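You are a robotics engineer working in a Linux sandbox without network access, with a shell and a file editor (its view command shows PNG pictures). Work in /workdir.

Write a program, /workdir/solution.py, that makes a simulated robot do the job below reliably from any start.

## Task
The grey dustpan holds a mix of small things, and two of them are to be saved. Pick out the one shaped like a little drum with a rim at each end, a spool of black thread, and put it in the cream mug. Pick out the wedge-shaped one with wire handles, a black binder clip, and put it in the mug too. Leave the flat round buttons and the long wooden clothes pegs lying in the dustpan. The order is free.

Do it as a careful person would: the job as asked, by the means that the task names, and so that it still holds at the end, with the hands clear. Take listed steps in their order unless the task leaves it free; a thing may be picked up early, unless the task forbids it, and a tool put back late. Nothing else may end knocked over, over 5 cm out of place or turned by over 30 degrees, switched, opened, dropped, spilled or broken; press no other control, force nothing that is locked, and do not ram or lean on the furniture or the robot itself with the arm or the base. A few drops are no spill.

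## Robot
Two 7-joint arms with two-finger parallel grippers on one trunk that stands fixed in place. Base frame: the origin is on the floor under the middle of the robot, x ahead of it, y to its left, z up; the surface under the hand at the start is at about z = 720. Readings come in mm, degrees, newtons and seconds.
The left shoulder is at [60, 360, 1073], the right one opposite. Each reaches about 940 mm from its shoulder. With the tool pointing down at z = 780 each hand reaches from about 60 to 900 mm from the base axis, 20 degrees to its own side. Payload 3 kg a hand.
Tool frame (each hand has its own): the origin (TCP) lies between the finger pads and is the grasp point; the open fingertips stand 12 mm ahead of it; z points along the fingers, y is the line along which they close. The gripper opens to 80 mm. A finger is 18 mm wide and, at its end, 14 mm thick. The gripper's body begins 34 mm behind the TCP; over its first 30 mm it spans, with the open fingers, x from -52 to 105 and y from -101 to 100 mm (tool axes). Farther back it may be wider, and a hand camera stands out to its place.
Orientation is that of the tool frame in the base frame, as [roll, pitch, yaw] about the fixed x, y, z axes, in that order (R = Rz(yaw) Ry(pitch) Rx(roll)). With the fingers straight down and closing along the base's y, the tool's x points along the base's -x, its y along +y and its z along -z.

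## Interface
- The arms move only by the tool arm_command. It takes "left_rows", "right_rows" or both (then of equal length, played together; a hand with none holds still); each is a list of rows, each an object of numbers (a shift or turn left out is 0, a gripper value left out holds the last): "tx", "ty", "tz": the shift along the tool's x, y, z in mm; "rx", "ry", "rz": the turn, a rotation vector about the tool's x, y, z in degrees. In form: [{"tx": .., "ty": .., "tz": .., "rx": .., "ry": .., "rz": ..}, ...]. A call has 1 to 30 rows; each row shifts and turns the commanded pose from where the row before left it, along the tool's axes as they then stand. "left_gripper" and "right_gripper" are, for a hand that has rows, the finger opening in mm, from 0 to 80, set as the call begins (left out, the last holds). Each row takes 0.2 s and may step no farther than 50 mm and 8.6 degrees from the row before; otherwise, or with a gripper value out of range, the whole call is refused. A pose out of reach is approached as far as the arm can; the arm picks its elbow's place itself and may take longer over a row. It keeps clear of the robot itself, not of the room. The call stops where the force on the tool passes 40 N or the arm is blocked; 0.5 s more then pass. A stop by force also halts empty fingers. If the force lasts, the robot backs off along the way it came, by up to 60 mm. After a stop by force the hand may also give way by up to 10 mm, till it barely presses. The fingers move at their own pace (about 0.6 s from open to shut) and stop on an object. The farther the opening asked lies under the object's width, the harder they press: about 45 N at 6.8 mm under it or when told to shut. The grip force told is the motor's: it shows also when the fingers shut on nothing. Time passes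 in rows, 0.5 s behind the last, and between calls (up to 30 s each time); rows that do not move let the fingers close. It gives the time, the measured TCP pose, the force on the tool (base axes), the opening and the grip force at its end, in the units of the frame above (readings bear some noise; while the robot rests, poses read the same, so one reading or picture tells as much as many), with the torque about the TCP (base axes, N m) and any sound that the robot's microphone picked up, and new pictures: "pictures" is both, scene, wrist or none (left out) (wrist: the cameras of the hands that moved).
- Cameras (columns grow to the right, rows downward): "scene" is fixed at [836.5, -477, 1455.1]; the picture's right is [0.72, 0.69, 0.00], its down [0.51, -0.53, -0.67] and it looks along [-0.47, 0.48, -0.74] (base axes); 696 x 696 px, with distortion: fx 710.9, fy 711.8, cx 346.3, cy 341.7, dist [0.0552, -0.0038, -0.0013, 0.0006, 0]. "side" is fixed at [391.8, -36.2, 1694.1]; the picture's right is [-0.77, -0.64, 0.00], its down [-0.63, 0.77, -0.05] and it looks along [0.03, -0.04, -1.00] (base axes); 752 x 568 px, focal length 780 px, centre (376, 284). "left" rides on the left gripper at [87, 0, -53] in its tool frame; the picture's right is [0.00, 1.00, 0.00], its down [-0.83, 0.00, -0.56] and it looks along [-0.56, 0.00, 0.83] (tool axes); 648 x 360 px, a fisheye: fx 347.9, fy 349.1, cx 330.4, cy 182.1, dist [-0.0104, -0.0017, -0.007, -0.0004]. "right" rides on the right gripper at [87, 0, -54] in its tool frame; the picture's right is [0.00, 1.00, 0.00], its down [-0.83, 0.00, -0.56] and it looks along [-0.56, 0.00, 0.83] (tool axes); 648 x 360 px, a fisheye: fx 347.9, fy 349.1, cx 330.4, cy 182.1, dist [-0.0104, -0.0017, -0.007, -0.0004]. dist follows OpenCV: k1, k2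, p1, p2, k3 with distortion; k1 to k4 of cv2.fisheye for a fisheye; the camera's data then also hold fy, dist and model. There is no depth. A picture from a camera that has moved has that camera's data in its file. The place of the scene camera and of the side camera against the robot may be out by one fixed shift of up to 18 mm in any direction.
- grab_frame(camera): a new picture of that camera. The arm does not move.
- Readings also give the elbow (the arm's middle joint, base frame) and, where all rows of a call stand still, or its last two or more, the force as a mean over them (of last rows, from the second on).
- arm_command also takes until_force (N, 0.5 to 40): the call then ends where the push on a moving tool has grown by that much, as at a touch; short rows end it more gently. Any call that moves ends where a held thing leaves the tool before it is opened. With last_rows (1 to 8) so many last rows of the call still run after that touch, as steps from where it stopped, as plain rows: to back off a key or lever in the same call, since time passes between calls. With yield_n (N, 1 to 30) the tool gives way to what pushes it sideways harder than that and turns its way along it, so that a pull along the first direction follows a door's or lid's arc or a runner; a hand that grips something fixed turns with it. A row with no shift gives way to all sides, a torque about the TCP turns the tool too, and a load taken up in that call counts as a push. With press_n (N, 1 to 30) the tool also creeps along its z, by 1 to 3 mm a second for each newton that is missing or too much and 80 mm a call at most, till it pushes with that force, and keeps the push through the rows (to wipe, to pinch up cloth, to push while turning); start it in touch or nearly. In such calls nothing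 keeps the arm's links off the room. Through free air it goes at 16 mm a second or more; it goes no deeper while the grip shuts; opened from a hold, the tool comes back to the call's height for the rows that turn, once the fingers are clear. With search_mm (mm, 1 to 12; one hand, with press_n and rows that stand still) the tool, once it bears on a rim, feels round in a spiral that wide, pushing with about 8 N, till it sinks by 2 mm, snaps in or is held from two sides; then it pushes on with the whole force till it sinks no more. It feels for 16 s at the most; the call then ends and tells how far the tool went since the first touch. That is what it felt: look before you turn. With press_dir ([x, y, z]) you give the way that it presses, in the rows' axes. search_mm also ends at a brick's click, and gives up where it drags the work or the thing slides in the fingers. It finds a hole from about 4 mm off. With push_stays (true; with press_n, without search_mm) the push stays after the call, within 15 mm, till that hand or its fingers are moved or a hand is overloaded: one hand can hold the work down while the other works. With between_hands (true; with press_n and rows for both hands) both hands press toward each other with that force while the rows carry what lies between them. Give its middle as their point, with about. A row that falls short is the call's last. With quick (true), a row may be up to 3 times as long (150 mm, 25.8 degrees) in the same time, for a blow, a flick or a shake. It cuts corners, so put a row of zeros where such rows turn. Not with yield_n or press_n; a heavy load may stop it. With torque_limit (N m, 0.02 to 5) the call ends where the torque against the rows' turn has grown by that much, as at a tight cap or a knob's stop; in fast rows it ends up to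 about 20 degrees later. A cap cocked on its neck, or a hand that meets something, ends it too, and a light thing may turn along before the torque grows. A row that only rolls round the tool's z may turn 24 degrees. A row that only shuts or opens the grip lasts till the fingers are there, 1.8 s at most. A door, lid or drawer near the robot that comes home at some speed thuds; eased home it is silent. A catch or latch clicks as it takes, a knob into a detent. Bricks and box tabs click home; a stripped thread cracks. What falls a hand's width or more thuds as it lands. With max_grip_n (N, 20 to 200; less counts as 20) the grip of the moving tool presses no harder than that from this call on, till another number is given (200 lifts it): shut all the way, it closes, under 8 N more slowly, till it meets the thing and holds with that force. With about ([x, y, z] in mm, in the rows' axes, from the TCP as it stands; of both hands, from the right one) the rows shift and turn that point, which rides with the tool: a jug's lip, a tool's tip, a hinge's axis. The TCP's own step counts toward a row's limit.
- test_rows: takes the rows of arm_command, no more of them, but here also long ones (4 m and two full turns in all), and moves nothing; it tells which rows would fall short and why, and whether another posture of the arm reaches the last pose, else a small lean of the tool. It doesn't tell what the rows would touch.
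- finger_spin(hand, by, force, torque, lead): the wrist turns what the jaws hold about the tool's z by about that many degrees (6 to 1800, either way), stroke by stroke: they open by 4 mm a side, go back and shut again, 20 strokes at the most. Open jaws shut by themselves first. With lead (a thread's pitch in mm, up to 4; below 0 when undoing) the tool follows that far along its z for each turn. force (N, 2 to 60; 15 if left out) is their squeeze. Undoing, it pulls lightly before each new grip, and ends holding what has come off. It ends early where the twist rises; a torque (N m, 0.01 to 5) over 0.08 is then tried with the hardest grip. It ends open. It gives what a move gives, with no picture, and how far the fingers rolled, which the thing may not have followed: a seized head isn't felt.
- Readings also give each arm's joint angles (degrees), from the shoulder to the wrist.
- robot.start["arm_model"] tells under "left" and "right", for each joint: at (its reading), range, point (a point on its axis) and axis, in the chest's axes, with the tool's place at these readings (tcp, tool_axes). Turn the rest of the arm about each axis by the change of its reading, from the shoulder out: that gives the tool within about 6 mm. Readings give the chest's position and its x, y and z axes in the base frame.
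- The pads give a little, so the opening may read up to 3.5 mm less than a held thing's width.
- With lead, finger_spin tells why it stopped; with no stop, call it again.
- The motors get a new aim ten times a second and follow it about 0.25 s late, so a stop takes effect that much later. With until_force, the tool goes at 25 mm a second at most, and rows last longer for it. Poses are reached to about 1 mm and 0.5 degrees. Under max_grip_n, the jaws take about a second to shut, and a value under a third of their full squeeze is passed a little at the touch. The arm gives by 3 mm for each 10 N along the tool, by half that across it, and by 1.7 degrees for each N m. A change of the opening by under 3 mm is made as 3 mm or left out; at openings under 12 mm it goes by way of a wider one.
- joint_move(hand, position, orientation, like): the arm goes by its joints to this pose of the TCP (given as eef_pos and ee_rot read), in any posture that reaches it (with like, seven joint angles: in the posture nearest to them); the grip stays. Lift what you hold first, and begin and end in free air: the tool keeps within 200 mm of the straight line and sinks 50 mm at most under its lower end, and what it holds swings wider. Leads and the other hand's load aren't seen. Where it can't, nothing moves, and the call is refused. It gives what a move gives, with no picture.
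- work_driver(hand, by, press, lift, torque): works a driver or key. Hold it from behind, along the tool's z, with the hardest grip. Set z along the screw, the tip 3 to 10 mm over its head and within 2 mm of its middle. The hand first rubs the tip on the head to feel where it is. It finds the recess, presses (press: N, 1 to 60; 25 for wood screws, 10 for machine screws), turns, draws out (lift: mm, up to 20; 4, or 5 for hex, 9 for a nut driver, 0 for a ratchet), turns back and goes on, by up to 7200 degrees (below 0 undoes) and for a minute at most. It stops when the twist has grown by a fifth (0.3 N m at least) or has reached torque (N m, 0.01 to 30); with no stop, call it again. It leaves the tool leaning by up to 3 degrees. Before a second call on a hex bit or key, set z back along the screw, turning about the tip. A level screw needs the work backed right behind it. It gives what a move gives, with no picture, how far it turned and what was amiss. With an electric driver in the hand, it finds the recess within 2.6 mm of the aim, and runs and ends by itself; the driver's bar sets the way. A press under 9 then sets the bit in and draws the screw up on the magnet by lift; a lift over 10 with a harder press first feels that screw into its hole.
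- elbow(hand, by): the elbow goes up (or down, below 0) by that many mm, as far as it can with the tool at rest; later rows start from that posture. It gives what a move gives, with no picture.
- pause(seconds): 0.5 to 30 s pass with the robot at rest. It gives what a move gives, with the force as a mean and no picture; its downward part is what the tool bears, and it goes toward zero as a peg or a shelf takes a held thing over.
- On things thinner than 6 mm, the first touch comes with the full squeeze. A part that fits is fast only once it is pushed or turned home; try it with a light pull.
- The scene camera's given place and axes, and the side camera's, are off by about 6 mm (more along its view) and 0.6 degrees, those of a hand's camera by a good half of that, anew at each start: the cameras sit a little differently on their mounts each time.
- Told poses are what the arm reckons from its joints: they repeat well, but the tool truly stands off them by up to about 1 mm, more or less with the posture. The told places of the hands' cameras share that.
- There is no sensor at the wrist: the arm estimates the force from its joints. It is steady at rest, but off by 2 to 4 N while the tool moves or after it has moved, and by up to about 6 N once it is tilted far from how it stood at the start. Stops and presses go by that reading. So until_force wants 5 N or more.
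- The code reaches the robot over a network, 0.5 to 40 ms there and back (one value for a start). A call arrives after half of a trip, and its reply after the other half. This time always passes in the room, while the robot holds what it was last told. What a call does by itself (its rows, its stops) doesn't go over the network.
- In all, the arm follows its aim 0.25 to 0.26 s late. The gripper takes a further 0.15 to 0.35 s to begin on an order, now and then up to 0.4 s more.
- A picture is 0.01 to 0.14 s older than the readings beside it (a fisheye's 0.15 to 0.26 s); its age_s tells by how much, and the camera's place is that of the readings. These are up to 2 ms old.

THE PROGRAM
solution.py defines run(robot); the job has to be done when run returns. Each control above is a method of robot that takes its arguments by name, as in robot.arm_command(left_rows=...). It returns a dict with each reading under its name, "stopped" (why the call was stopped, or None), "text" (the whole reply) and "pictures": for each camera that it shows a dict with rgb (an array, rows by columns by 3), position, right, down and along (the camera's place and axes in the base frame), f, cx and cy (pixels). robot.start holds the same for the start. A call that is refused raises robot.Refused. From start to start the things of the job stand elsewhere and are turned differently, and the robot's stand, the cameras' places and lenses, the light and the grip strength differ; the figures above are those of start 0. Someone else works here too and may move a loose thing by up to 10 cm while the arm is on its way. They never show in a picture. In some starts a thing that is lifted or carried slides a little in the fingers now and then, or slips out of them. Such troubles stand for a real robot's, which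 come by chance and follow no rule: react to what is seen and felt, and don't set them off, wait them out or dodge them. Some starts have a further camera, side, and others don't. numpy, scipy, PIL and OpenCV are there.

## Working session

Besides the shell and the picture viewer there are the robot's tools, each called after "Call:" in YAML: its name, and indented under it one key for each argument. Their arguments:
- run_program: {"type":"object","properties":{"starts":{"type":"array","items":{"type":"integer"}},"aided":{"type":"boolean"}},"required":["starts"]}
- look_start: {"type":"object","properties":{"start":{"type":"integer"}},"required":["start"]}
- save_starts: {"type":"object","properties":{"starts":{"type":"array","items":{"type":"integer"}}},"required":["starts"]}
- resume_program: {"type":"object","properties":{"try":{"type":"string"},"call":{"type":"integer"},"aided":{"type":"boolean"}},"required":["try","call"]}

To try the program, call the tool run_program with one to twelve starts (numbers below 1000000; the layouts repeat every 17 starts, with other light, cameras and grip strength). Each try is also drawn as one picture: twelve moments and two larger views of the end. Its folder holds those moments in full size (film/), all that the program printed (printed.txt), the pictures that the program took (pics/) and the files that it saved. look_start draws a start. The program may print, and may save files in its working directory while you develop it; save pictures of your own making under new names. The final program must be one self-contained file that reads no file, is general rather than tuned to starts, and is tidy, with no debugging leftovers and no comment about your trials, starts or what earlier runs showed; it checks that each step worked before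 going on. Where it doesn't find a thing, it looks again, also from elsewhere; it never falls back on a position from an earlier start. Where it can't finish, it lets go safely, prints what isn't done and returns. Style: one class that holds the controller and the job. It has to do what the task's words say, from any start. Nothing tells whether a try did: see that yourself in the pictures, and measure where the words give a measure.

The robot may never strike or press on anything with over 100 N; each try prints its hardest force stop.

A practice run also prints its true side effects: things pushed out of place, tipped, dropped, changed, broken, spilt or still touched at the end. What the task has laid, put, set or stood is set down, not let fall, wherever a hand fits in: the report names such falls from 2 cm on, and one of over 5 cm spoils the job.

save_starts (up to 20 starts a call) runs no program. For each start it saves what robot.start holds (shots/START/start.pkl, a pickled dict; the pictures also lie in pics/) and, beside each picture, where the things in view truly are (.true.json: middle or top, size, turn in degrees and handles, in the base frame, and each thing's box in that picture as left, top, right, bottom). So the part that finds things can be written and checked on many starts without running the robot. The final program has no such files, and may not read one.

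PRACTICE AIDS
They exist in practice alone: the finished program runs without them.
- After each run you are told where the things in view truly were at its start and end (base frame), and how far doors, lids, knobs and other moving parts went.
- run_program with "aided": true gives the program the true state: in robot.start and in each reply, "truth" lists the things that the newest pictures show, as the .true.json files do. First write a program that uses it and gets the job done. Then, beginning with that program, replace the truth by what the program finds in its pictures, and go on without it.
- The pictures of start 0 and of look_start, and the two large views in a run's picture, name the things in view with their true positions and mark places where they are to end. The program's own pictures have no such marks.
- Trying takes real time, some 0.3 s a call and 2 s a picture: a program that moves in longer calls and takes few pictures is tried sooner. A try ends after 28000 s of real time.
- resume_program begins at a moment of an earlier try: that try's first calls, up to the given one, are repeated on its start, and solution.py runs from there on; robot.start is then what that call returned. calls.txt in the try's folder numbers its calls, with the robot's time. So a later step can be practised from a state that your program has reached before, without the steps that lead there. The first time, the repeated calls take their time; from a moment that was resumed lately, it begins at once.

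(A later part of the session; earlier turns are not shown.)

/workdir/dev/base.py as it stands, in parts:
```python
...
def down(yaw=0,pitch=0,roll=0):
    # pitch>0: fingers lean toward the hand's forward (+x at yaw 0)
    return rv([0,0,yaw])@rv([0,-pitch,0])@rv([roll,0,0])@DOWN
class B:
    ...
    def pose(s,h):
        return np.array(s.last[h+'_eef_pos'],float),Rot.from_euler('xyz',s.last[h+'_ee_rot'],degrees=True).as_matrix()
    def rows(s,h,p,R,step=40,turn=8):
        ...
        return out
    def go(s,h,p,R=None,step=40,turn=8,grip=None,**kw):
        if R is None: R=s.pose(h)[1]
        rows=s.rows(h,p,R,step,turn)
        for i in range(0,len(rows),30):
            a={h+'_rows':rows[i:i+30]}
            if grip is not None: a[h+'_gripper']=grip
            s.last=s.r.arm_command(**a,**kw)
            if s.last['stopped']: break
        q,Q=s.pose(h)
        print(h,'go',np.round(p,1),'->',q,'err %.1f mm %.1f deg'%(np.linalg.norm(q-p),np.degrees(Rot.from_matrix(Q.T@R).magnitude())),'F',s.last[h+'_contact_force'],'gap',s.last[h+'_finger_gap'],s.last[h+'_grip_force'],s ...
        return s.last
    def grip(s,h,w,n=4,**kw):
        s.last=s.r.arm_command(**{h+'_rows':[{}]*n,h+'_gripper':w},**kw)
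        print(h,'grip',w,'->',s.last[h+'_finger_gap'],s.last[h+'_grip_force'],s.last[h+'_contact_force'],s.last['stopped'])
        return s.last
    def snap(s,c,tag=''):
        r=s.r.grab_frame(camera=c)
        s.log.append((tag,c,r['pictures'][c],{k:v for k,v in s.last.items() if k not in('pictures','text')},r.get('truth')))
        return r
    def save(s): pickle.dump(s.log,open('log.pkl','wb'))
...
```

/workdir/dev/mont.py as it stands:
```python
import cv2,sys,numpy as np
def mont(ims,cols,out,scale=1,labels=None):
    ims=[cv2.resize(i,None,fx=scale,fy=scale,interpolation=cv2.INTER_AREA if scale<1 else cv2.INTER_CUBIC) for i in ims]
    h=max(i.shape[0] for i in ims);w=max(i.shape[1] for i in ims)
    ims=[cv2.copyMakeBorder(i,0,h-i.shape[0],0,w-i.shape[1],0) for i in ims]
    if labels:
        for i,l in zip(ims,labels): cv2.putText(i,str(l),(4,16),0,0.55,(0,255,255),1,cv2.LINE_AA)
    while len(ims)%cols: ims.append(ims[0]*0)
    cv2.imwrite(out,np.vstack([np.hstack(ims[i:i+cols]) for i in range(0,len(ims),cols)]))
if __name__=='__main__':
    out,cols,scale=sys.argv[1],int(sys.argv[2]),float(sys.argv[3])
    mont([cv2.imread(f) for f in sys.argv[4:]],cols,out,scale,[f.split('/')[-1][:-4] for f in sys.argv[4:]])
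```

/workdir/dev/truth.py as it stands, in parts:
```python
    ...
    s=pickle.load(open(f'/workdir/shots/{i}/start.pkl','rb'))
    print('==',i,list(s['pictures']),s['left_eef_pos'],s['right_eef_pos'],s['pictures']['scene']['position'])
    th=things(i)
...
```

View /workdir/dev/m.png

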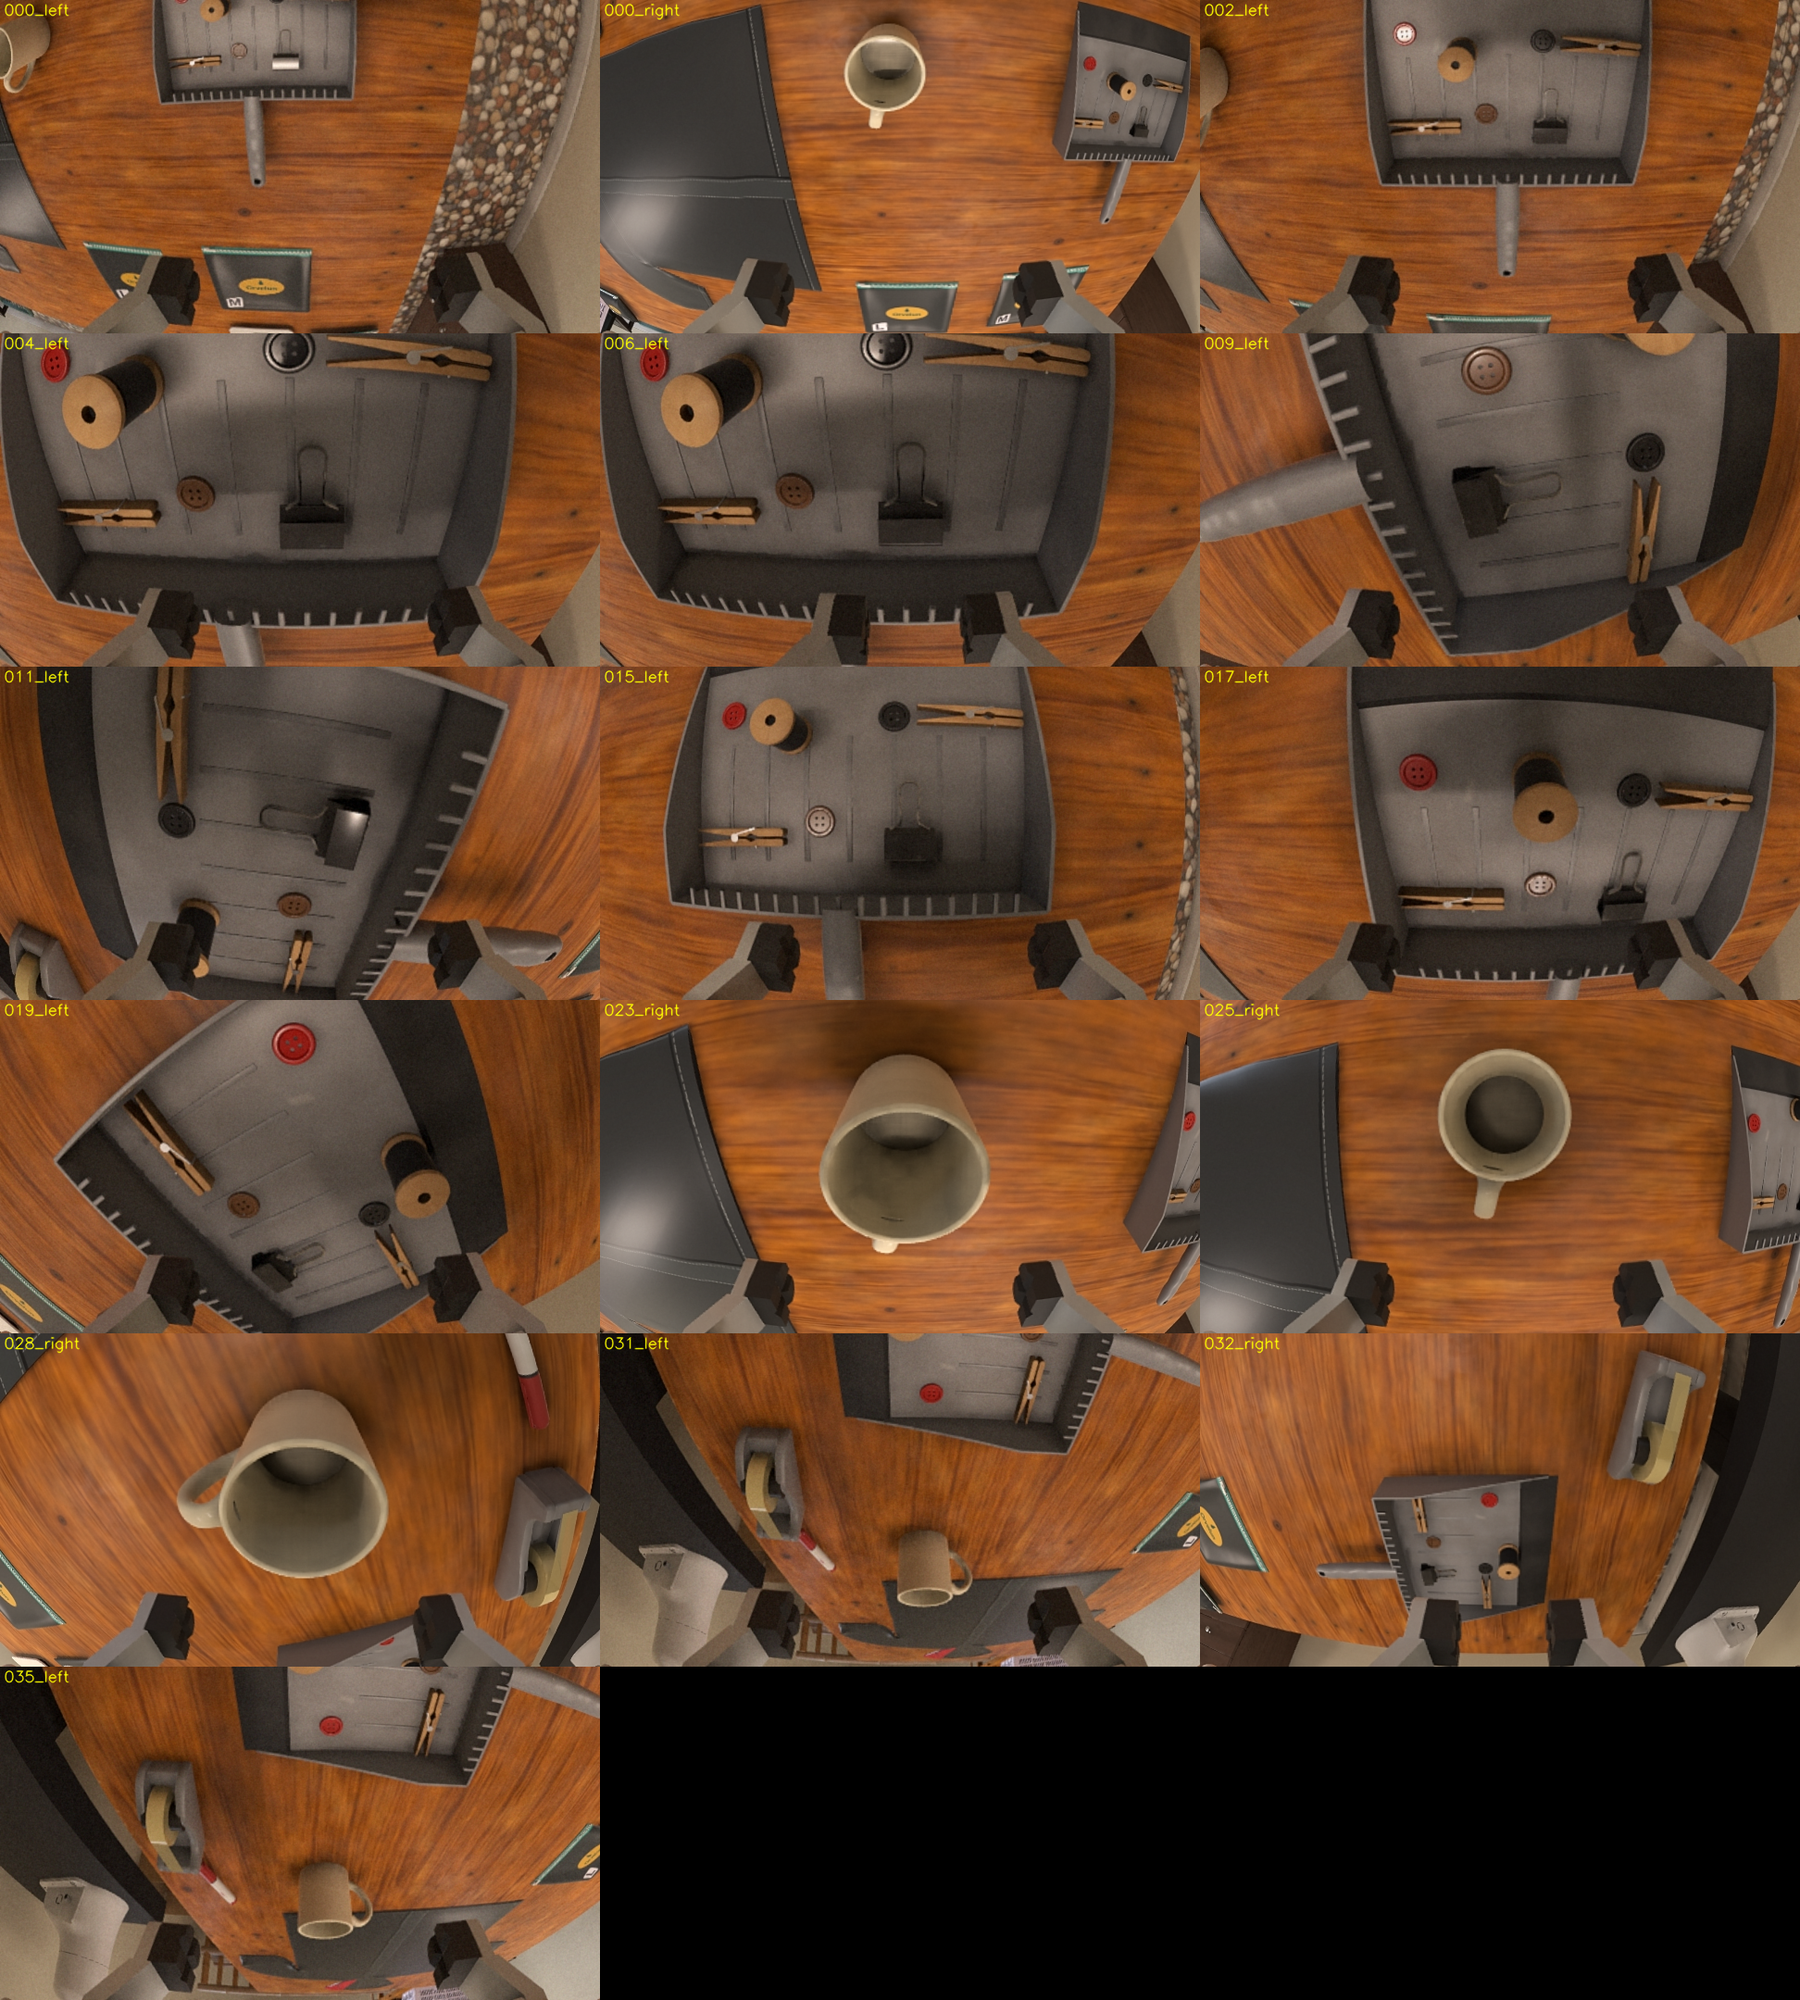

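```bash
cd /workdir; cat > dev/cam.py <<'E'
import numpy as np, cv2, json
class Cam:
    def __init__(s,p):
        s.pos=np.array(p['position'],float); s.R=np.array([p['right'],p['down'],p['along']],float).T
        s.f=np.array([p['f'],p.get('fy',p['f'])]); s.c=np.array([p['cx'],p['cy']]); s.k=np.array(p.get('dist',[0]*5),float); s.fish=p.get('model')=='fisheye'
        s.rgb=p.get('rgb')
    def project(s,P):
        q=(np.asarray(P,float)-s.pos)@s.R
        if s.fish:
            r=np.hypot(q[...,0],q[...,1])+1e-9; t=np.arctan2(r,q[...,2]); t2=t*t; k=s.k
            d=t*(1+t2*(k[0]+t2*(k[1]+t2*(k[2]+t2*k[3]))))
            return q[...,:2]*(d/r)[...,None]*s.f+s.c
        x,y=q[...,0]/q[...,2],q[...,1]/q[...,2]; r=x*x+y*y;k=s.k
        g=1+r*(k[0]+r*(k[1]+r*k[4]))
        return np.stack([x*g+2*k[2]*x*y+k[3]*(r+2*x*x),y*g+k[2]*(r+2*y*y)+2*k[3]*x*y],-1)*s.f+s.c
    def ray(s,uv):
        m=(np.asarray(uv,float)-s.c)/s.f; k=s.k
        if s.fish:
            d=np.linalg.norm(m,axis=-1)+1e-9;t=d.copy()
            for _ in range(8):
                t2=t*t; t=d/(1+t2*(k[0]+t2*(k[1]+t2*(k[2]+t2*k[3]))))
            q=np.concatenate([m*(np.sin(t)/d)[...,None],np.cos(t)[...,None]],-1)
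        else:
            x,y=m[...,0],m[...,1]
            for _ in range(8):
                r=x*x+y*y;g=1+r*(k[0]+r*(k[1]+r*k[4]))
                x,y=(m[...,0]-2*k[2]*x*y-k[3]*(r+2*x*x))/g,(m[...,1]-k[2]*(r+2*y*y)-2*k[3]*x*y)/g
            q=np.stack([x,y,np.ones_like(x)],-1);q/=np.linalg.norm(q,axis=-1,keepdims=True)
        return q@s.R.T
    def on(s,uv,z):
        d=s.ray(uv); return s.pos+d*((z-s.pos[2])/d[...,2])[...,None]
def load(f):
    p=json.load(open(f[:-4]+'.json')); p['rgb']=cv2.imread(f)[...,::-1].copy(); return Cam(p)
def crop(c,P,half,scale,gamma=1):
    u,v=c.project(P); M=np.array([[scale,0,(half-u)*scale],[0,scale,(half-v)*scale]])
    im=cv2.warpAffine(c.rgb[...,::-1],M,(int(2*half*scale),)*2,flags=cv2.INTER_CUBIC)
    return (255*(im/255.)**gamma).astype(np.uint8),M
E
cd dev; python3 -c "
from cam import *; from mont import mont
ims=[]
for n in ['004','009','011','015','019']:
    ims.append(crop(load(f'../runs/002_start0/pics/{n}_left.png'),[600,140,732],75,3.4,0.6)[0])
ims.append(crop(load(f'../runs/002_start0/pics/004_left.png'),[540,60,745],75,3.4,0.6)[0])
mont(ims,3,'m.png')
"; cat ../runs/002_start0/pics/004_left.json; python3 -c "
import pickle
L=pickle.load(open('../runs/002_start0/log.pkl','rb'))
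print(L[1][4])"
```

```text
{"position": [513.4, 139.9, 863.4], "right": [-0.0006, 1.0, -0.0007], "down": [0.826, 0.0009, 0.5638], "along": [0.5638, -0.0002, -0.826], "f": 347.9, "cx": 330.4, "cy": 182.1, "fy": 349.1, "dist": [-0.0104, -0.0017, -0.007, -0.0004], "model": "fisheye", "age_s": 0.21}[{'name': 'thread spool', 'centre': [540.0, 60.0, 745.0], 'size': [28.0, 28.0, 43.0], 'yaw': 90.0, 'tilt': 0, 'foot_top_z': [724.0, 767.0]}, {'name': 'mug', 'centre': [543.0, -269.0, 767.0], 'size': [116.0, 78.0, 95.0], 'yaw': -12.0, 'tilt': 0, 'foot_top_z': [720.0, 815.0], 'handles': [[595.0, -280.0, 775.0]]}, {'name': 'binder clip', 'centre': [600.0, 140.0, 732.0], 'size': [32.0, 53.0, 17.0], 'yaw': 90.0, 'tilt': 0, 'foot_top_z': [723.0, 741.0]}, {'name': 'dustpan', 'centre': [608.0, 100.0, 752.0], 'size': [343.0, 245.0, 64.0], 'yaw': -180.0, 'tilt': 0, 'foot_top_z': [720.0, 784.0], 'handles': [[726.0, 100.0, 769.0]]}, {'name': 'button', 'centre': [600.0, 80.0, 725.0], 'size': [22.0, 21.0, 4.0], 'yaw': 90.0, 'tilt': 0, 'foot_top_z': [723.0, 727.0]}, {'name': 'button', 'centre': [530.0, 130.0, 726.0], 'size': [22.0, 21.0, 4.0], 'yaw': 90.0, 'tilt': 0, 'foot_top_z': [724.0, 728.0]}, {'name': 'clothes peg', 'centre': [530.0, 181.0, 729.0], 'size': [72.0, 12.0, 10.0], 'yaw': 90.0, 'tilt': 0, 'foot_top_z': [724.0, 734.0]}, {'name': 'clothes peg', 'centre': [610.0, 20.0, 728.0], 'size': [72.0, 12.0, 10.0], 'yaw': 90.0, 'tilt': 0, 'foot_top_z': [723.0, 733.0]}, {'name': 'button', 'centre': [520.0, 10.0, 726.0], 'size': [22.0, 21.0, 4.0], 'yaw': 90.0, 'tilt': 0, 'foot_top_z': [724.0, 728.0]}, {'name': 'tape dispenser', 'centre': [340.0, -100.0, 756.0], 'size': [150.0, 58.0, 72.0], 'yaw': 82.0, 'tilt': 0, 'foot_top_z': [720.0, 792.0]}, {'name': 'marker pen', 'centre': [350.0, -290.0, 729.0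], 'size': [135.0, 20.0, 18.0], 'yaw': 102.0, 'tilt': 0, 'foot_top_z': [720.0, 738.0]}, {'name': 'M pouch zip', 'centre': [967.0, 70.0, 721.0], 'size': [215.0, 10.0, 2.0], 'yaw': 90.0, 'tilt': 1, 'foot_top_z': [720.0, 722.0]}, {'name': 'M pouch zip pull', 'centre': [967.0, -16.0, 728.0], 'moves': 'turns', 'axis': [1.0, 0.0, 0.01], 'pivot': [967.0, -25.0, 728.0], 'now': -0.0, 'shut_open': [0.0, 175.0]}, {'name': 'M pouch zip slider', 'centre': [967.0, -25.0, 724.0], 'handles': [[967.0, -25.0, 725.0]], 'moves': 'slides', 'axis': [0.0, 1.0, 0.0], 'now': 0.0, 'shut_open': [191.0, 0.0]}]
```

View /workdir/dev/m.png

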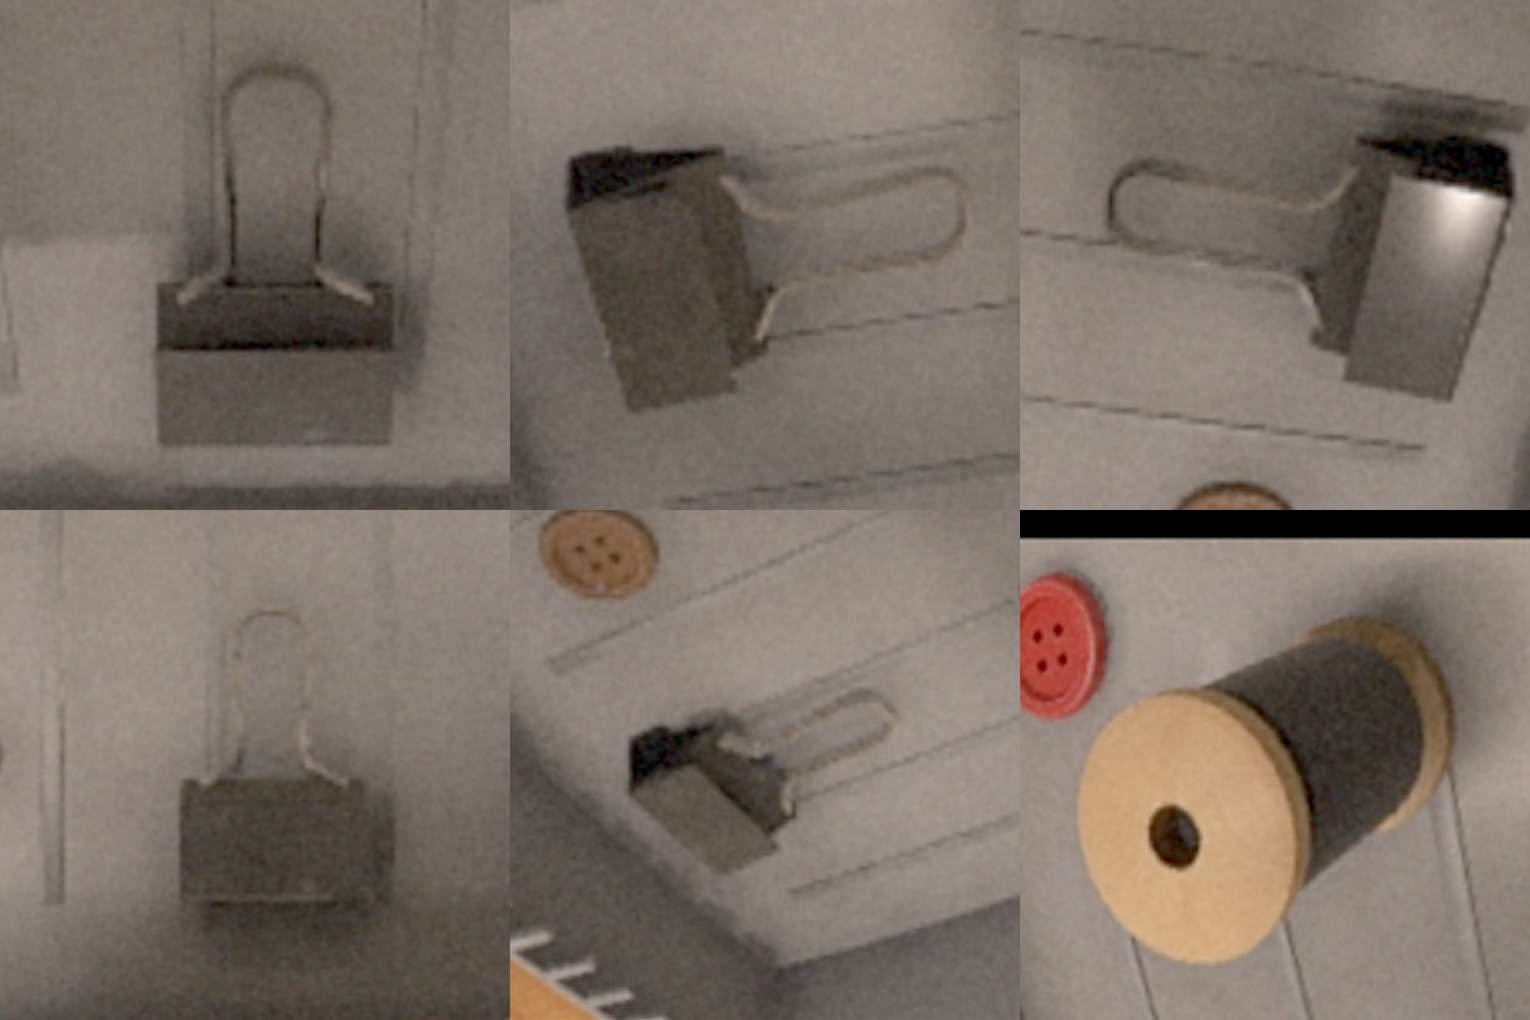

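```bash
cd /workdir/dev; cat > calib.py <<'E'
import numpy as np, cv2
from scipy.spatial.transform import Rotation as Rot
from scipy.optimize import least_squares
from cam import *
import copy
def adj(c,x):
    d=copy.copy(c); d.pos=c.pos+c.R@x[:3]; d.R=c.R@Rot.from_rotvec(x[3:6],degrees=True).as_matrix(); return d
def ortho(c,x0,y0,w,h,z,res=1.):
    X,Y=np.meshgrid(x0+res*np.arange(w),y0+res*np.arange(h)); P=np.stack([X,Y,X*0+z],-1)
    uv=c.project(P).astype(np.float32)
    im=cv2.remap(c.rgb,uv[...,0],uv[...,1],cv2.INTER_LINEAR)
    H,W=c.rgb.shape[:2]
    ok=(uv[...,0]>2)&(uv[...,0]<W-3)&(uv[...,1]>2)&(uv[...,1]<H-3)&((c.pos[2]-z)/np.linalg.norm(P-c.pos,axis=-1)>0.55)
    return im,ok
def matches(cams,x,z,box,rad):
    x0,y0,w,h=box; O=[]
    for c in cams:
        im,ok=ortho(adj(c,x),x0,y0,w,h,z)
        f=cv2.GaussianBlur(im.astype(np.float32),(0,0),1.2)
        wood=(f[...,0]-f[...,2])/(f[...,0]+1)>0.55
        g=np.log(f[...,0]+f[...,1]+10); g=g-cv2.GaussianBlur(g,(0,0),6)
        O.append((g,cv2.erode((ok&wood).astype(np.uint8),np.ones((41,41)))))
    M=[];r=16
    for i in range(len(cams)):
        for j in range(i):
            both=O[i][1]&O[j][1]
            for v in range(r+rad,h-r-rad,16):
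                for u in range(r+rad,w-r-rad,16):
                    if not both[v,u]: continue
                    s=cv2.matchTemplate(O[j][0][v-r-rad:v+r+rad+1,u-r-rad:u+r+rad+1],O[i][0][v-r:v+r+1,u-r:u+r+1],cv2.TM_CCOEFF_NORMED)
                    _,m,_,(a,b)=cv2.minMaxLoc(s)
                    if m<0.7 or min(a,b)<1 or max(a,b)>2*rad-1: continue
                    da=(s[b,a-1]-s[b,a+1])/(2*(s[b,a-1]+s[b,a+1]-2*m)); db=(s[b-1,a]-s[b+1,a])/(2*(s[b-1,a]+s[b+1,a]-2*m))
                    M.append((i,j,*adj(cams[i],x).project([x0+u,y0+v,z]),*adj(cams[j],x).project([x0+u+a+da-rad,y0+v+b+db-rad,z])))
    return np.array(M)
def calib(cams,box,fixz=None,verbose=True):
    x=np.r_[np.zeros(6),720.]
    for rad in (12,4):
        M=matches(cams,x,x[6],box,rad)
        def res(x):
            A=np.zeros((len(M),3));B=A.copy()
            for i,c in enumerate(cams):
                d=adj(c,x); m=M[:,0]==i; A[m]=d.on(M[m,2:4],x[6]); m=M[:,1]==i; B[m]=d.on(M[m,4:6],x[6])
            return np.r_[(A-B)[:,:2].ravel(),x[:3]/4,x[3:6]/.4,(x[6]-720)*(50 if fixz else .2)]
        s=least_squares(res,x,loss='cauchy',f_scale=.7); x=s.x
        if verbose: print(len(M),np.round(x,2),'med res',np.median(np.abs(s.fun)).round(2))
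    return x
if __name__=='__main__':
    import glob
    for h,box in(('left',(400,-200,500,600)),('right',(350,-500,500,500))):
        cams=[load(f) for f in sorted(glob.glob(f'../runs/002_start0/pics/*_{h}.png'))]
        calib(cams,box); calib(cams,box,1)
E
time python3 calib.py
```

```text
1460 [-1.8500e+00  3.0300e+00 -1.4300e+00  2.0000e-02  1.1000e-01  1.8000e-01
  7.2617e+02] med res 0.88
1252 [-1.5800e+00  3.0100e+00 -1.0900e+00  5.0000e-02  9.0000e-02  1.6000e-01
  7.2619e+02] med res 0.84
1460 [-1.8500e+00  3.0300e+00 -1.4300e+00  2.0000e-02  1.1000e-01  1.8000e-01
  7.2617e+02] med res 0.88
1250 [-1.5700e+00  3.0000e+00 -1.1100e+00  5.0000e-02  8.0000e-02  1.6000e-01
  7.2621e+02] med res 0.84
1455 [ 2.0000e-01  3.7000e-01 -3.9900e+00  3.3000e-01  2.8000e-01  1.1000e-01
  7.2379e+02] med res 0.45
1485 [ 2.3000e-01  5.2000e-01 -3.9400e+00  3.4000e-01  3.1000e-01  5.0000e-02
  7.2387e+02] med res 0.42
1455 [ 2.0000e-01  3.7000e-01 -3.9900e+00  3.3000e-01  2.8000e-01  1.1000e-01
  7.2379e+02] med res 0.45
1484 [ 2.3000e-01  5.2000e-01 -3.9400e+00  3.4000e-01  3.1000e-01  5.0000e-02
  7.2387e+02] med res 0.41
real	0m8.640s
user	0m9.871s
sys	0m0.665s
```

```bash
cd /workdir; python3 - <<'E'
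s=open('dev/base.py').read()
s=s.replace("rows=s.rows(h,p,R,step,turn)\n        for","rows=s.rows(h,p,R,step,turn)+[{}]*still\n        for").replace("grip=None,**kw):\n        if R","grip=None,still=3,**kw):\n        if R")
s+='''    def aim(s,h,target,d,yaw,pitch,**kw):
        R=down(yaw,pitch); a=R@np.array([-.5638,0,.826]); c=np.array(target)-d*a
        return s.go(h,c-R@np.array([87,0,-53.]),R,**kw)
    def now(s,name):
        t=s.r.grab_frame(camera='side')['truth']
        t=[x for x in t if x['name']==name]
        print(t)
        return t[0] if t else None
'''
open('dev/base.py','w').write(s)
E
cat > dev/e2.py <<'E'
def run(robot):
    b=B(robot)
    b.snap('left'); b.snap('right')
    for yaw,pitch in ((0,-10),(60,0),(-60,0),(20,-35)):
        b.aim('left',[480,230,720],300,yaw,pitch); b.snap('left')
    for yaw,pitch in ((0,-10),(60,0),(-60,0),(20,-35)):
        b.aim('right',[560,-150,720],330,yaw,pitch); b.snap('right')
    b.go('right',[500,-300,1000],down())
    b.go('left',[600,140,850],down()); b.snap('left')
    b.go('left',[600,140,800],down(88)); b.snap('left')
    b.go('left',[560,140,800],down(0),grip=50); b.snap('left')
    t=b.now('binder clip'); c=np.array(t['centre'] if t else [600,140,732])
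    p=c+[15,0,0]
    b.go('left',[p[0],p[1],780],down(0)); b.snap('left')
    b.go('left',[p[0],p[1],748],down(0),step=10); b.snap('left'); b.snap('scene')
    b.go('left',[p[0],p[1],730],down(0),step=2,until_force=6,still=0); b.snap('left')
    q=b.pose('left')[0]
    b.go('left',q+[0,0,1.5],down(0))
    b.grip('left',0,8,max_grip_n=25); b.snap('left')
    b.go('left',q+[0,0,60],down(0),step=15); b.snap('left')
    b.go('left',[560,20,1000],down(0)); b.snap('left')
    b.go('left',[560,20,1000],down(-90,70)); b.snap('left')
    T=[560,20,1000]
    b.aim('right',T,300,90,50); b.snap('right')
    b.aim('right',T,190,90,50); b.snap('right')
    b.aim('right',T,300,90,50)
    b.go('left',[560,20,1000],down(0,0)); b.snap('right')
    b.aim('right',T,200,90,56); b.snap('right')
    b.go('left',[560,20,1000],down(85,0)); b.snap('right')
    b.snap('scene')
    b.save()
E
cat dev/base.py dev/e2.py > solution.py
```

```text
(no output)
```

Call:
run_program:
  starts: [0]
  aided: true

```text
start 0: the program ran to its end; ended at 73 s after 54 calls; force stops 0; side effects: binder clip is still touched; picture: runs/003_start0/film.png
truly, at the start (base frame, mm): thread spool middle [540.0, 60.0, 745.0], turned 90.0 degrees; mug middle [543.0, -269.0, 767.0], turned -12.0 degrees; binder clip middle [600.0, 140.0, 732.0], turned 90.0 degrees; dustpan middle [608.0, 100.0, 752.0], turned -180.0 degrees; clothes peg middle [530.0, 181.0, 729.0], turned 90.0 degrees; button middle [530.0, 130.0, 726.0], turned 90.0 degrees; button middle [600.0, 80.0, 725.0], turned 90.0 degrees; clothes peg middle [610.0, 20.0, 728.0], turned 90.0 degrees; marker pen middle [350.0, -290.0, 729.0], turned 102.0 degrees; button middle [520.0, 10.0, 726.0], turned 90.0 degrees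; tape dispenser middle [340.0, -100.0, 756.0], turned 82.0 degrees
truly, at the end (base frame, mm): thread spool middle [540.0, 60.0, 745.0], turned 90.0 degrees; mug middle [543.0, -269.0, 767.0], turned -12.0 degrees; binder clip middle [559.0, 5.0, 993.0], turned 175.0 degrees; clothes peg middle [610.0, 20.0, 728.0], turned 90.0 degrees; button middle [520.0, 10.0, 726.0], turned 90.0 degrees; dustpan middle [608.0, 100.0, 752.0], turned -180.0 degrees; button middle [600.0, 80.0, 725.0], turned 90.0 degrees; button middle [530.0, 130.0, 726.0], turned 90.0 degrees; clothes peg middle [530.0, 181.0, 729.0], turned 90.0 degrees; tape dispenser middle [340.0, -100.0, 756.0], turned 82.0 degrees; marker pen middle [350.0, -290.0, 729.0], turned 102.0 degrees
truly, parts that move: M pouch zip slider slides from 191 (shut) to 0 (open) mm: 0 at the start, 0 to 0 on the way, 0 at the end; M pouch zip pull turns from 0 (shut) to 175 (open) degrees: -0 at the start, -0 to -0 on the way, -0 at the end
[ 510.5 -235.8  939.6] -> [ 510.8 -235.6  939.6] err 0.4 mm 0.2 deg F [-0.7, 2.2, 1.0] gap 80.1 0.0 None
right go [510.5 -64.2 939.6] -> [511.1 -64.2 939.5] err 0.6 mm 0.4 deg F [-1.3, 0.4, 1.3] gap 80.1 0.1 None
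right go [ 602.1 -134.7  956.7] -> [ 600.9 -135.   956.8] err 1.3 mm 0.4 deg F [-0.1, 0.3, 1.0] gap 80.1 0.0 None
right go [ 500 -300 1000] -> [ 500.1 -299.7  999.8] err 0.4 mm 0.4 deg F [-0.1, 0.8, 1.0] gap 80.1 0.1 None
left go [600 140 850] -> [598.8 139.3 850.1] err 1.4 mm 0.2 deg F [0.1, -1.4, 0.3] gap 80.1 0.0 None
left go [600 140 800] -> [600.1 140.1 799.9] err 0.2 mm 0.5 deg F [-0.2, 0.2, 1.6] gap 80.1 0.1 None
left go [560 140 800] -> [560.2 139.9 799.8] err 0.3 mm 0.4 deg F [1.2, -0.2, 0.8] gap 50.1 0.0 None
[{'name': 'binder clip', 'centre': [600.0, 140.0, 732.0], 'size': [32.0, 53.0, 17.0], 'yaw': 90.0, 'tilt': 0, 'foot_top_z': [723.0, 741.0]}]
left go [615. 140. 780.] -> [615.1 140.2 779.8] err 0.3 mm 0.3 deg F [-0.1, -1.8, 0.3] gap 50.1 0.1 None
left go [615. 140. 748.] -> [614.6 140.2 748.4] err 0.6 mm 0.4 deg F [1.2, -1.0, 1.9] gap 50.1 0.0 None
left go [615. 140. 730.] -> [615.  139.6 736.2] err 6.2 mm 0.1 deg F [-1.6, -0.4, 2.8] gap 50.1 0.1 stopped in row 10 (left hand): the force on the tool changed by as much as was asked; the commanded pose now lies on the row's line, as far along as the tool got
left go [615.  139.6 737.7] -> [614.9 139.8 737.8] err 0.2 mm 0.1 deg F [-0.1, 0.7, 1.4] gap 50.1 0.0 None
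left grip 0 -> 31.4 22.4 [-0.1, 0.7, 1.4] None
left go [615.  139.6 796.2] -> [614.5 139.7 795.9] err 0.6 mm 0.2 deg F [-0.9, -0.4, 0.1] gap 31.4 22.1 None
left go [ 560   20 1000] -> [ 559.8   19.6 1000.3] err 0.5 mm 0.2 deg F [0.6, -0.2, 0.7] gap 31.4 22.7 None
left go [ 560   20 1000] -> [ 560.3   19.8 1000.7] err 0.8 mm 0.2 deg F [-1.7, 1.2, 0.3] gap 31.4 22.1 None
right go [ 560.  -182.  1062.3] -> [ 560.1 -182.7 1062.6] err 0.7 mm 0.2 deg F [1.4, -2.9, 4.7] gap 80.1 0.1 None
right go [ 560.   -72.6 1051.4] -> [ 559.2  -72.3 1051. ] err 0.9 mm 0.2 deg F [1.5, -2.6, 4.1] gap 80.1 0.0 None
right go [ 560.  -182.  1062.3] -> [ 560.8 -182.  1062.6] err 0.9 mm 0.5 deg F [2.4, -3.3, 4.9] gap 80.1 0.1 None
left go [ 560   20 1000] -> [ 559.7   19.6 1000.5] err 0.7 mm 0.4 deg F [0.1, -0.1, 0.4] gap 31.4 22.3 None
right go [ 560.   -87.4 1041.4] -> [ 559.9  -87.5 1041.2] err 0.2 mm 0.4 deg F [2.5, -2.7, 5.4] gap 80.1 0.1 None
left go [ 560   20 1000] -> [560.2  19.3 998.9] err 1.3 mm 0.4 deg F [-1.3, -0.2, -0.3] gap 31.4 22.1 None
```

```bash
cd /workdir; python3 dev/mont.py dev/m.png 3 0.9 $(ls runs/003_start0/pics/*_left.png runs/003_start0/pics/*_right.png | sort | tail -n 15); cd dev; python3 - <<'E'
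from calib import *
import glob
np.set_printoptions(suppress=True)
for h,box in(('left',(300,-100,550,550)),('right',(350,-450,500,500))):
    fs=sorted(glob.glob(f'../runs/003_start0/pics/*_{h}.png')); print([f[-14:] for f in fs])
    cams=[load(f) for f in fs[1:6]]
    calib(cams,box)
E
```

```text
['s/000_left.png', 's/001_left.png', 's/004_left.png', 's/007_left.png', 's/009_left.png', 's/012_left.png', 's/025_left.png', 's/028_left.png', 's/030_left.png', 's/033_left.png', 's/036_left.png', 's/039_left.png', 's/043_left.png', 's/045_left.png', 's/047_left.png', 's/050_left.png']
1189 [ -3.25   1.96   2.91   0.27   0.24   0.18 720.17] med res 0.2
1139 [ -3.24   1.97   2.95   0.28   0.24   0.17 720.16] med res 0.17
['/000_right.png', '/002_right.png', '/014_right.png', '/016_right.png', '/019_right.png', '/021_right.png', '/052_right.png', '/055_right.png', '/059_right.png', '/061_right.png', '/064_right.png']
2604 [  1.08  -1.06  -2.66   0.28   0.21   0.   720.25] med res 0.19
2680 [  1.06  -1.01  -2.71   0.29   0.22   0.02 720.25] med res 0.18
```

View /workdir/dev/m.png

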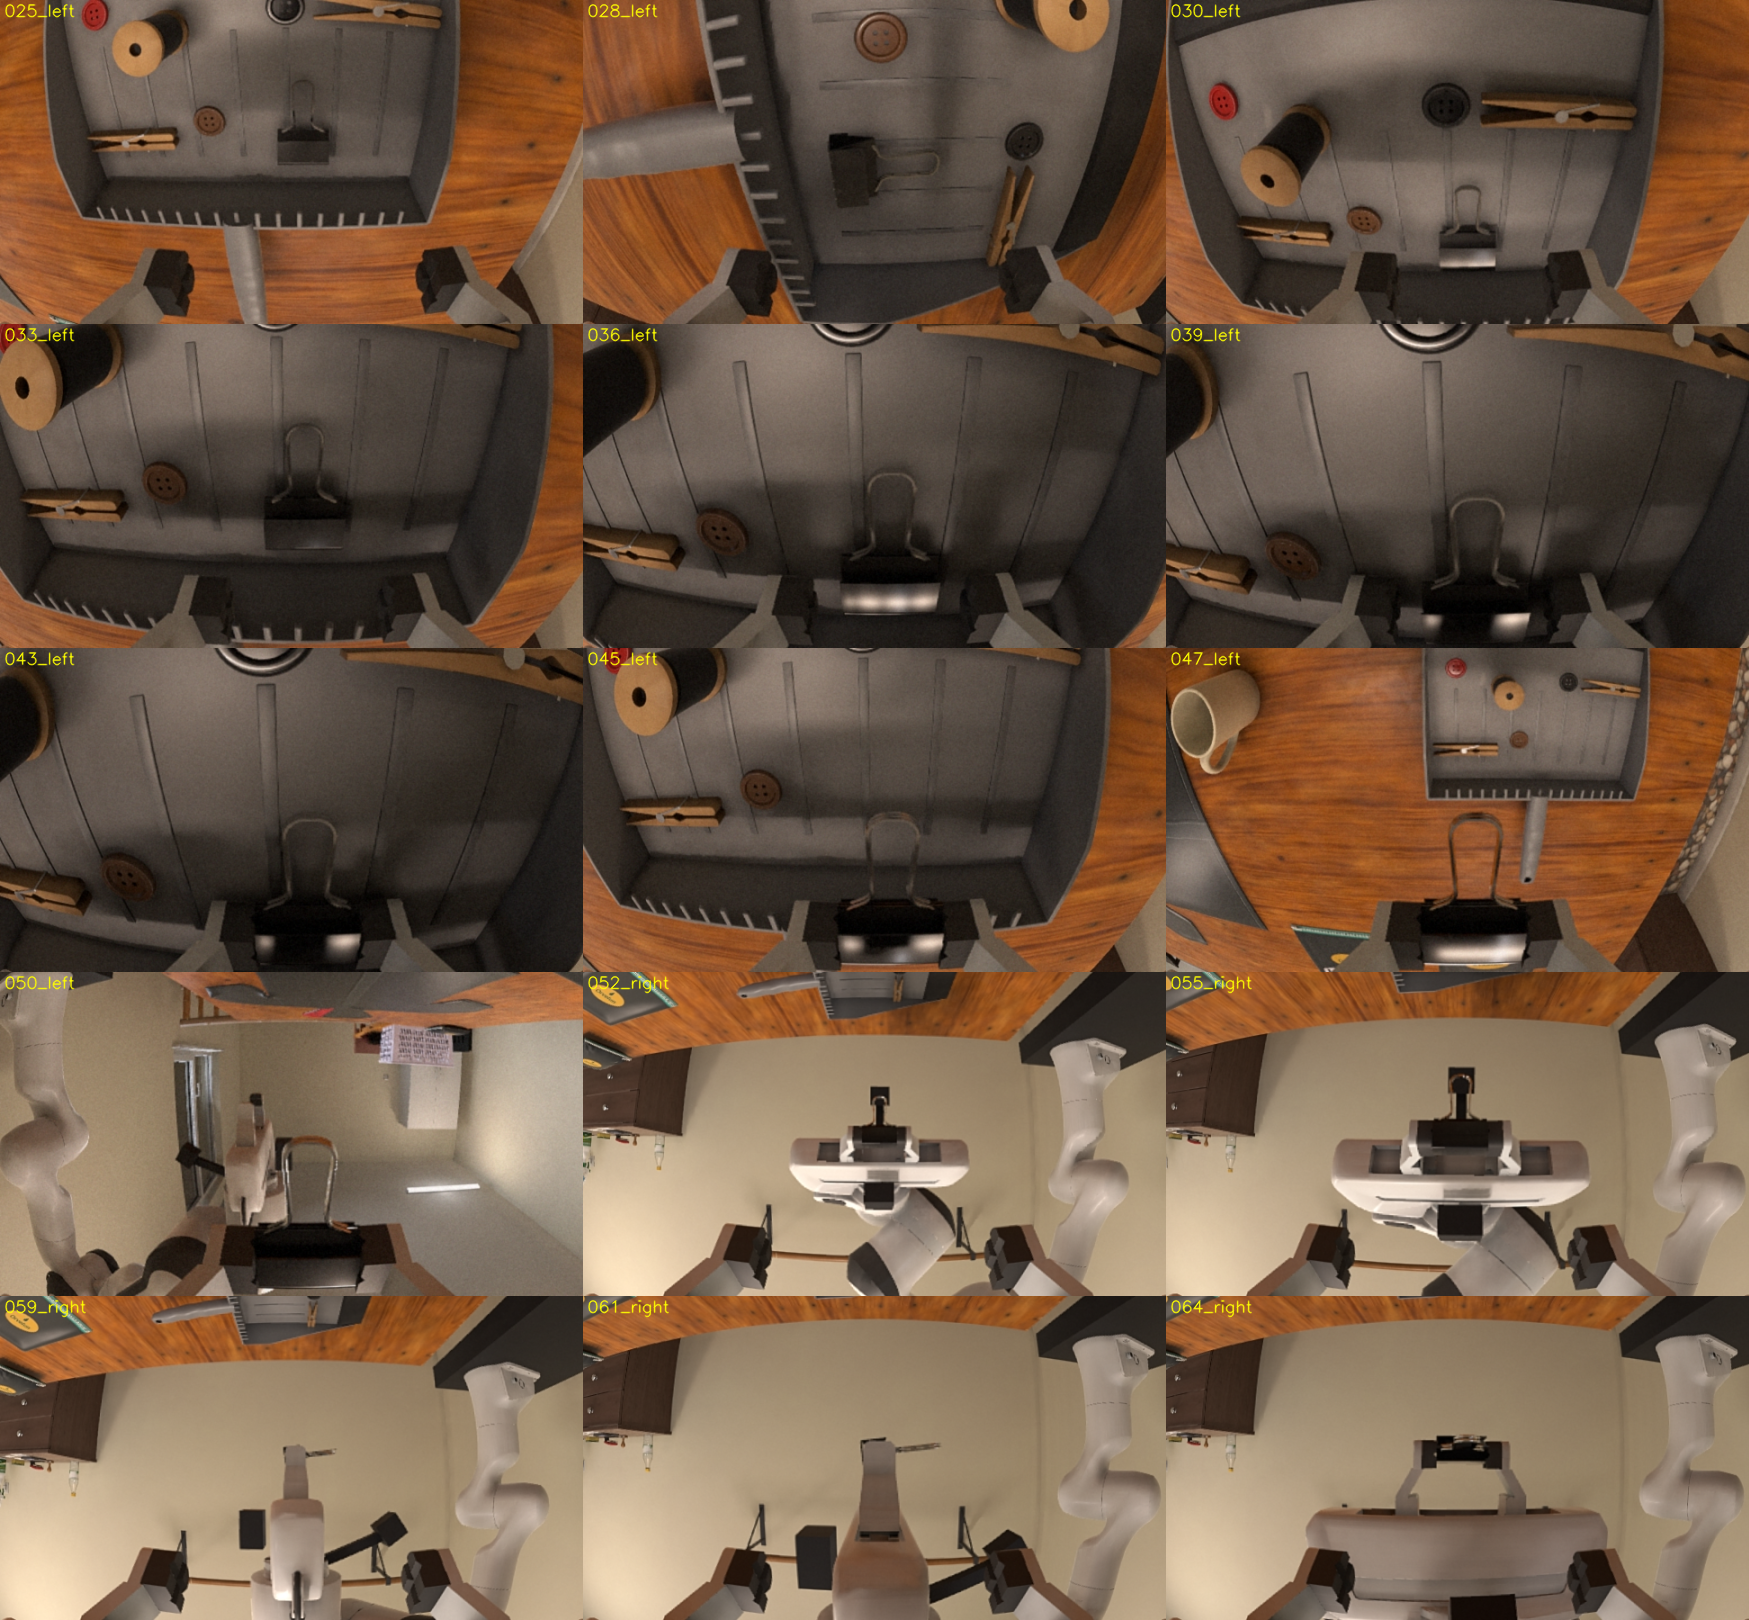

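```bash
cd /workdir/dev; python3 - <<'E'
from calib import *
from mont import mont
import pickle
xr=np.array([1.06,-1.01,-2.71,.29,.22,.02]); xl=np.array([-3.24,1.97,2.95,.28,.24,.17])
L=pickle.load(open('../runs/003_start0/log.pkl','rb'))
def view(c,o,ex,ey,x0,x1,y0,y1,s=8,g=.6):
    X,Y=np.meshgrid(np.arange(x0,x1,1/s),np.arange(y0,y1,1/s))
    uv=c.project(o+X[...,None]*ex+Y[...,None]*ey).astype(np.float32)
    im=cv2.remap(c.rgb[...,::-1].copy(),uv[...,0],uv[...,1],cv2.INTER_CUBIC); im=(255*(im/255.)**g).astype(np.uint8)
    o2=im.copy()
    for x in range(int(np.ceil(x0/10))*10,x1,10): cv2.line(o2,(int((x-x0)*s),0),(int((x-x0)*s),9999),(255,0,0),1); cv2.putText(im,str(x),(int((x-x0)*s)+2,12),0,.45,(0,0,255))
    for y in range(int(np.ceil(y0/10))*10,y1,10): cv2.line(o2,(0,int((y-y0)*s)),(9999,int((y-y0)*s)),(255,0,0),1); cv2.putText(im,str(y),(2,int((y-y0)*s)+12),0,.45,(0,0,255))
    return cv2.addWeighted(im,.75,o2,.25,0)
ims=[]
for k,(a,b) in ((-3,(0,2)),(-2,(1,2)),(-5,(1,0))):
    _,cn,p,st,tr=L[k]; c=adj(Cam(p),xr); o=np.array(st['left_eef_pos']); R=Rot.from_euler('xyz',st['left_ee_rot'],degrees=True).as_matrix()
    print(R.T@(c.pos-o), [t for t in tr if t['name']=='binder clip'])
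    ims.append(view(c,o,R[:,a],R[:,b],-50,50,-45,50 if b==0 else 25,7))
_,cn,p,st,tr=L[-7]; c=adj(Cam(p),xl); o=np.array(st['left_eef_pos']); R=Rot.from_euler('xyz',st['left_ee_rot'],degrees=True).as_matrix()
ims.append(view(c,o+R[:,2]*6,R[:,1],R[:,0],-50,50,-45,50,7))
mont(ims,2,'m.png')
E
```

```text
[ 1.48507752e-01 -2.03111544e+02  1.77874503e+00] [{'name': 'binder clip', 'centre': [545.0, 20.0, 995.0], 'size': [32.0, 53.0, 17.0], 'yaw': 90.0, 'tilt': 0, 'foot_top_z': [986.0, 1003.0]}]
[ 2.02143856e+02 -1.51681323e+01  1.38294296e-03] [{'name': 'binder clip', 'centre': [559.0, 5.0, 993.0], 'size': [32.0, 53.0, 17.0], 'yaw': 175.0, 'tilt': 0, 'foot_top_z': [984.0, 1002.0]}]
[-82.16429357  -3.17805376 174.729933  ] [{'name': 'binder clip', 'centre': [560.0, 20.0, 985.0], 'size': [32.0, 53.0, 17.0], 'yaw': 0.0, 'tilt': 70, 'foot_top_z': [957.0, 1012.0]}]
```

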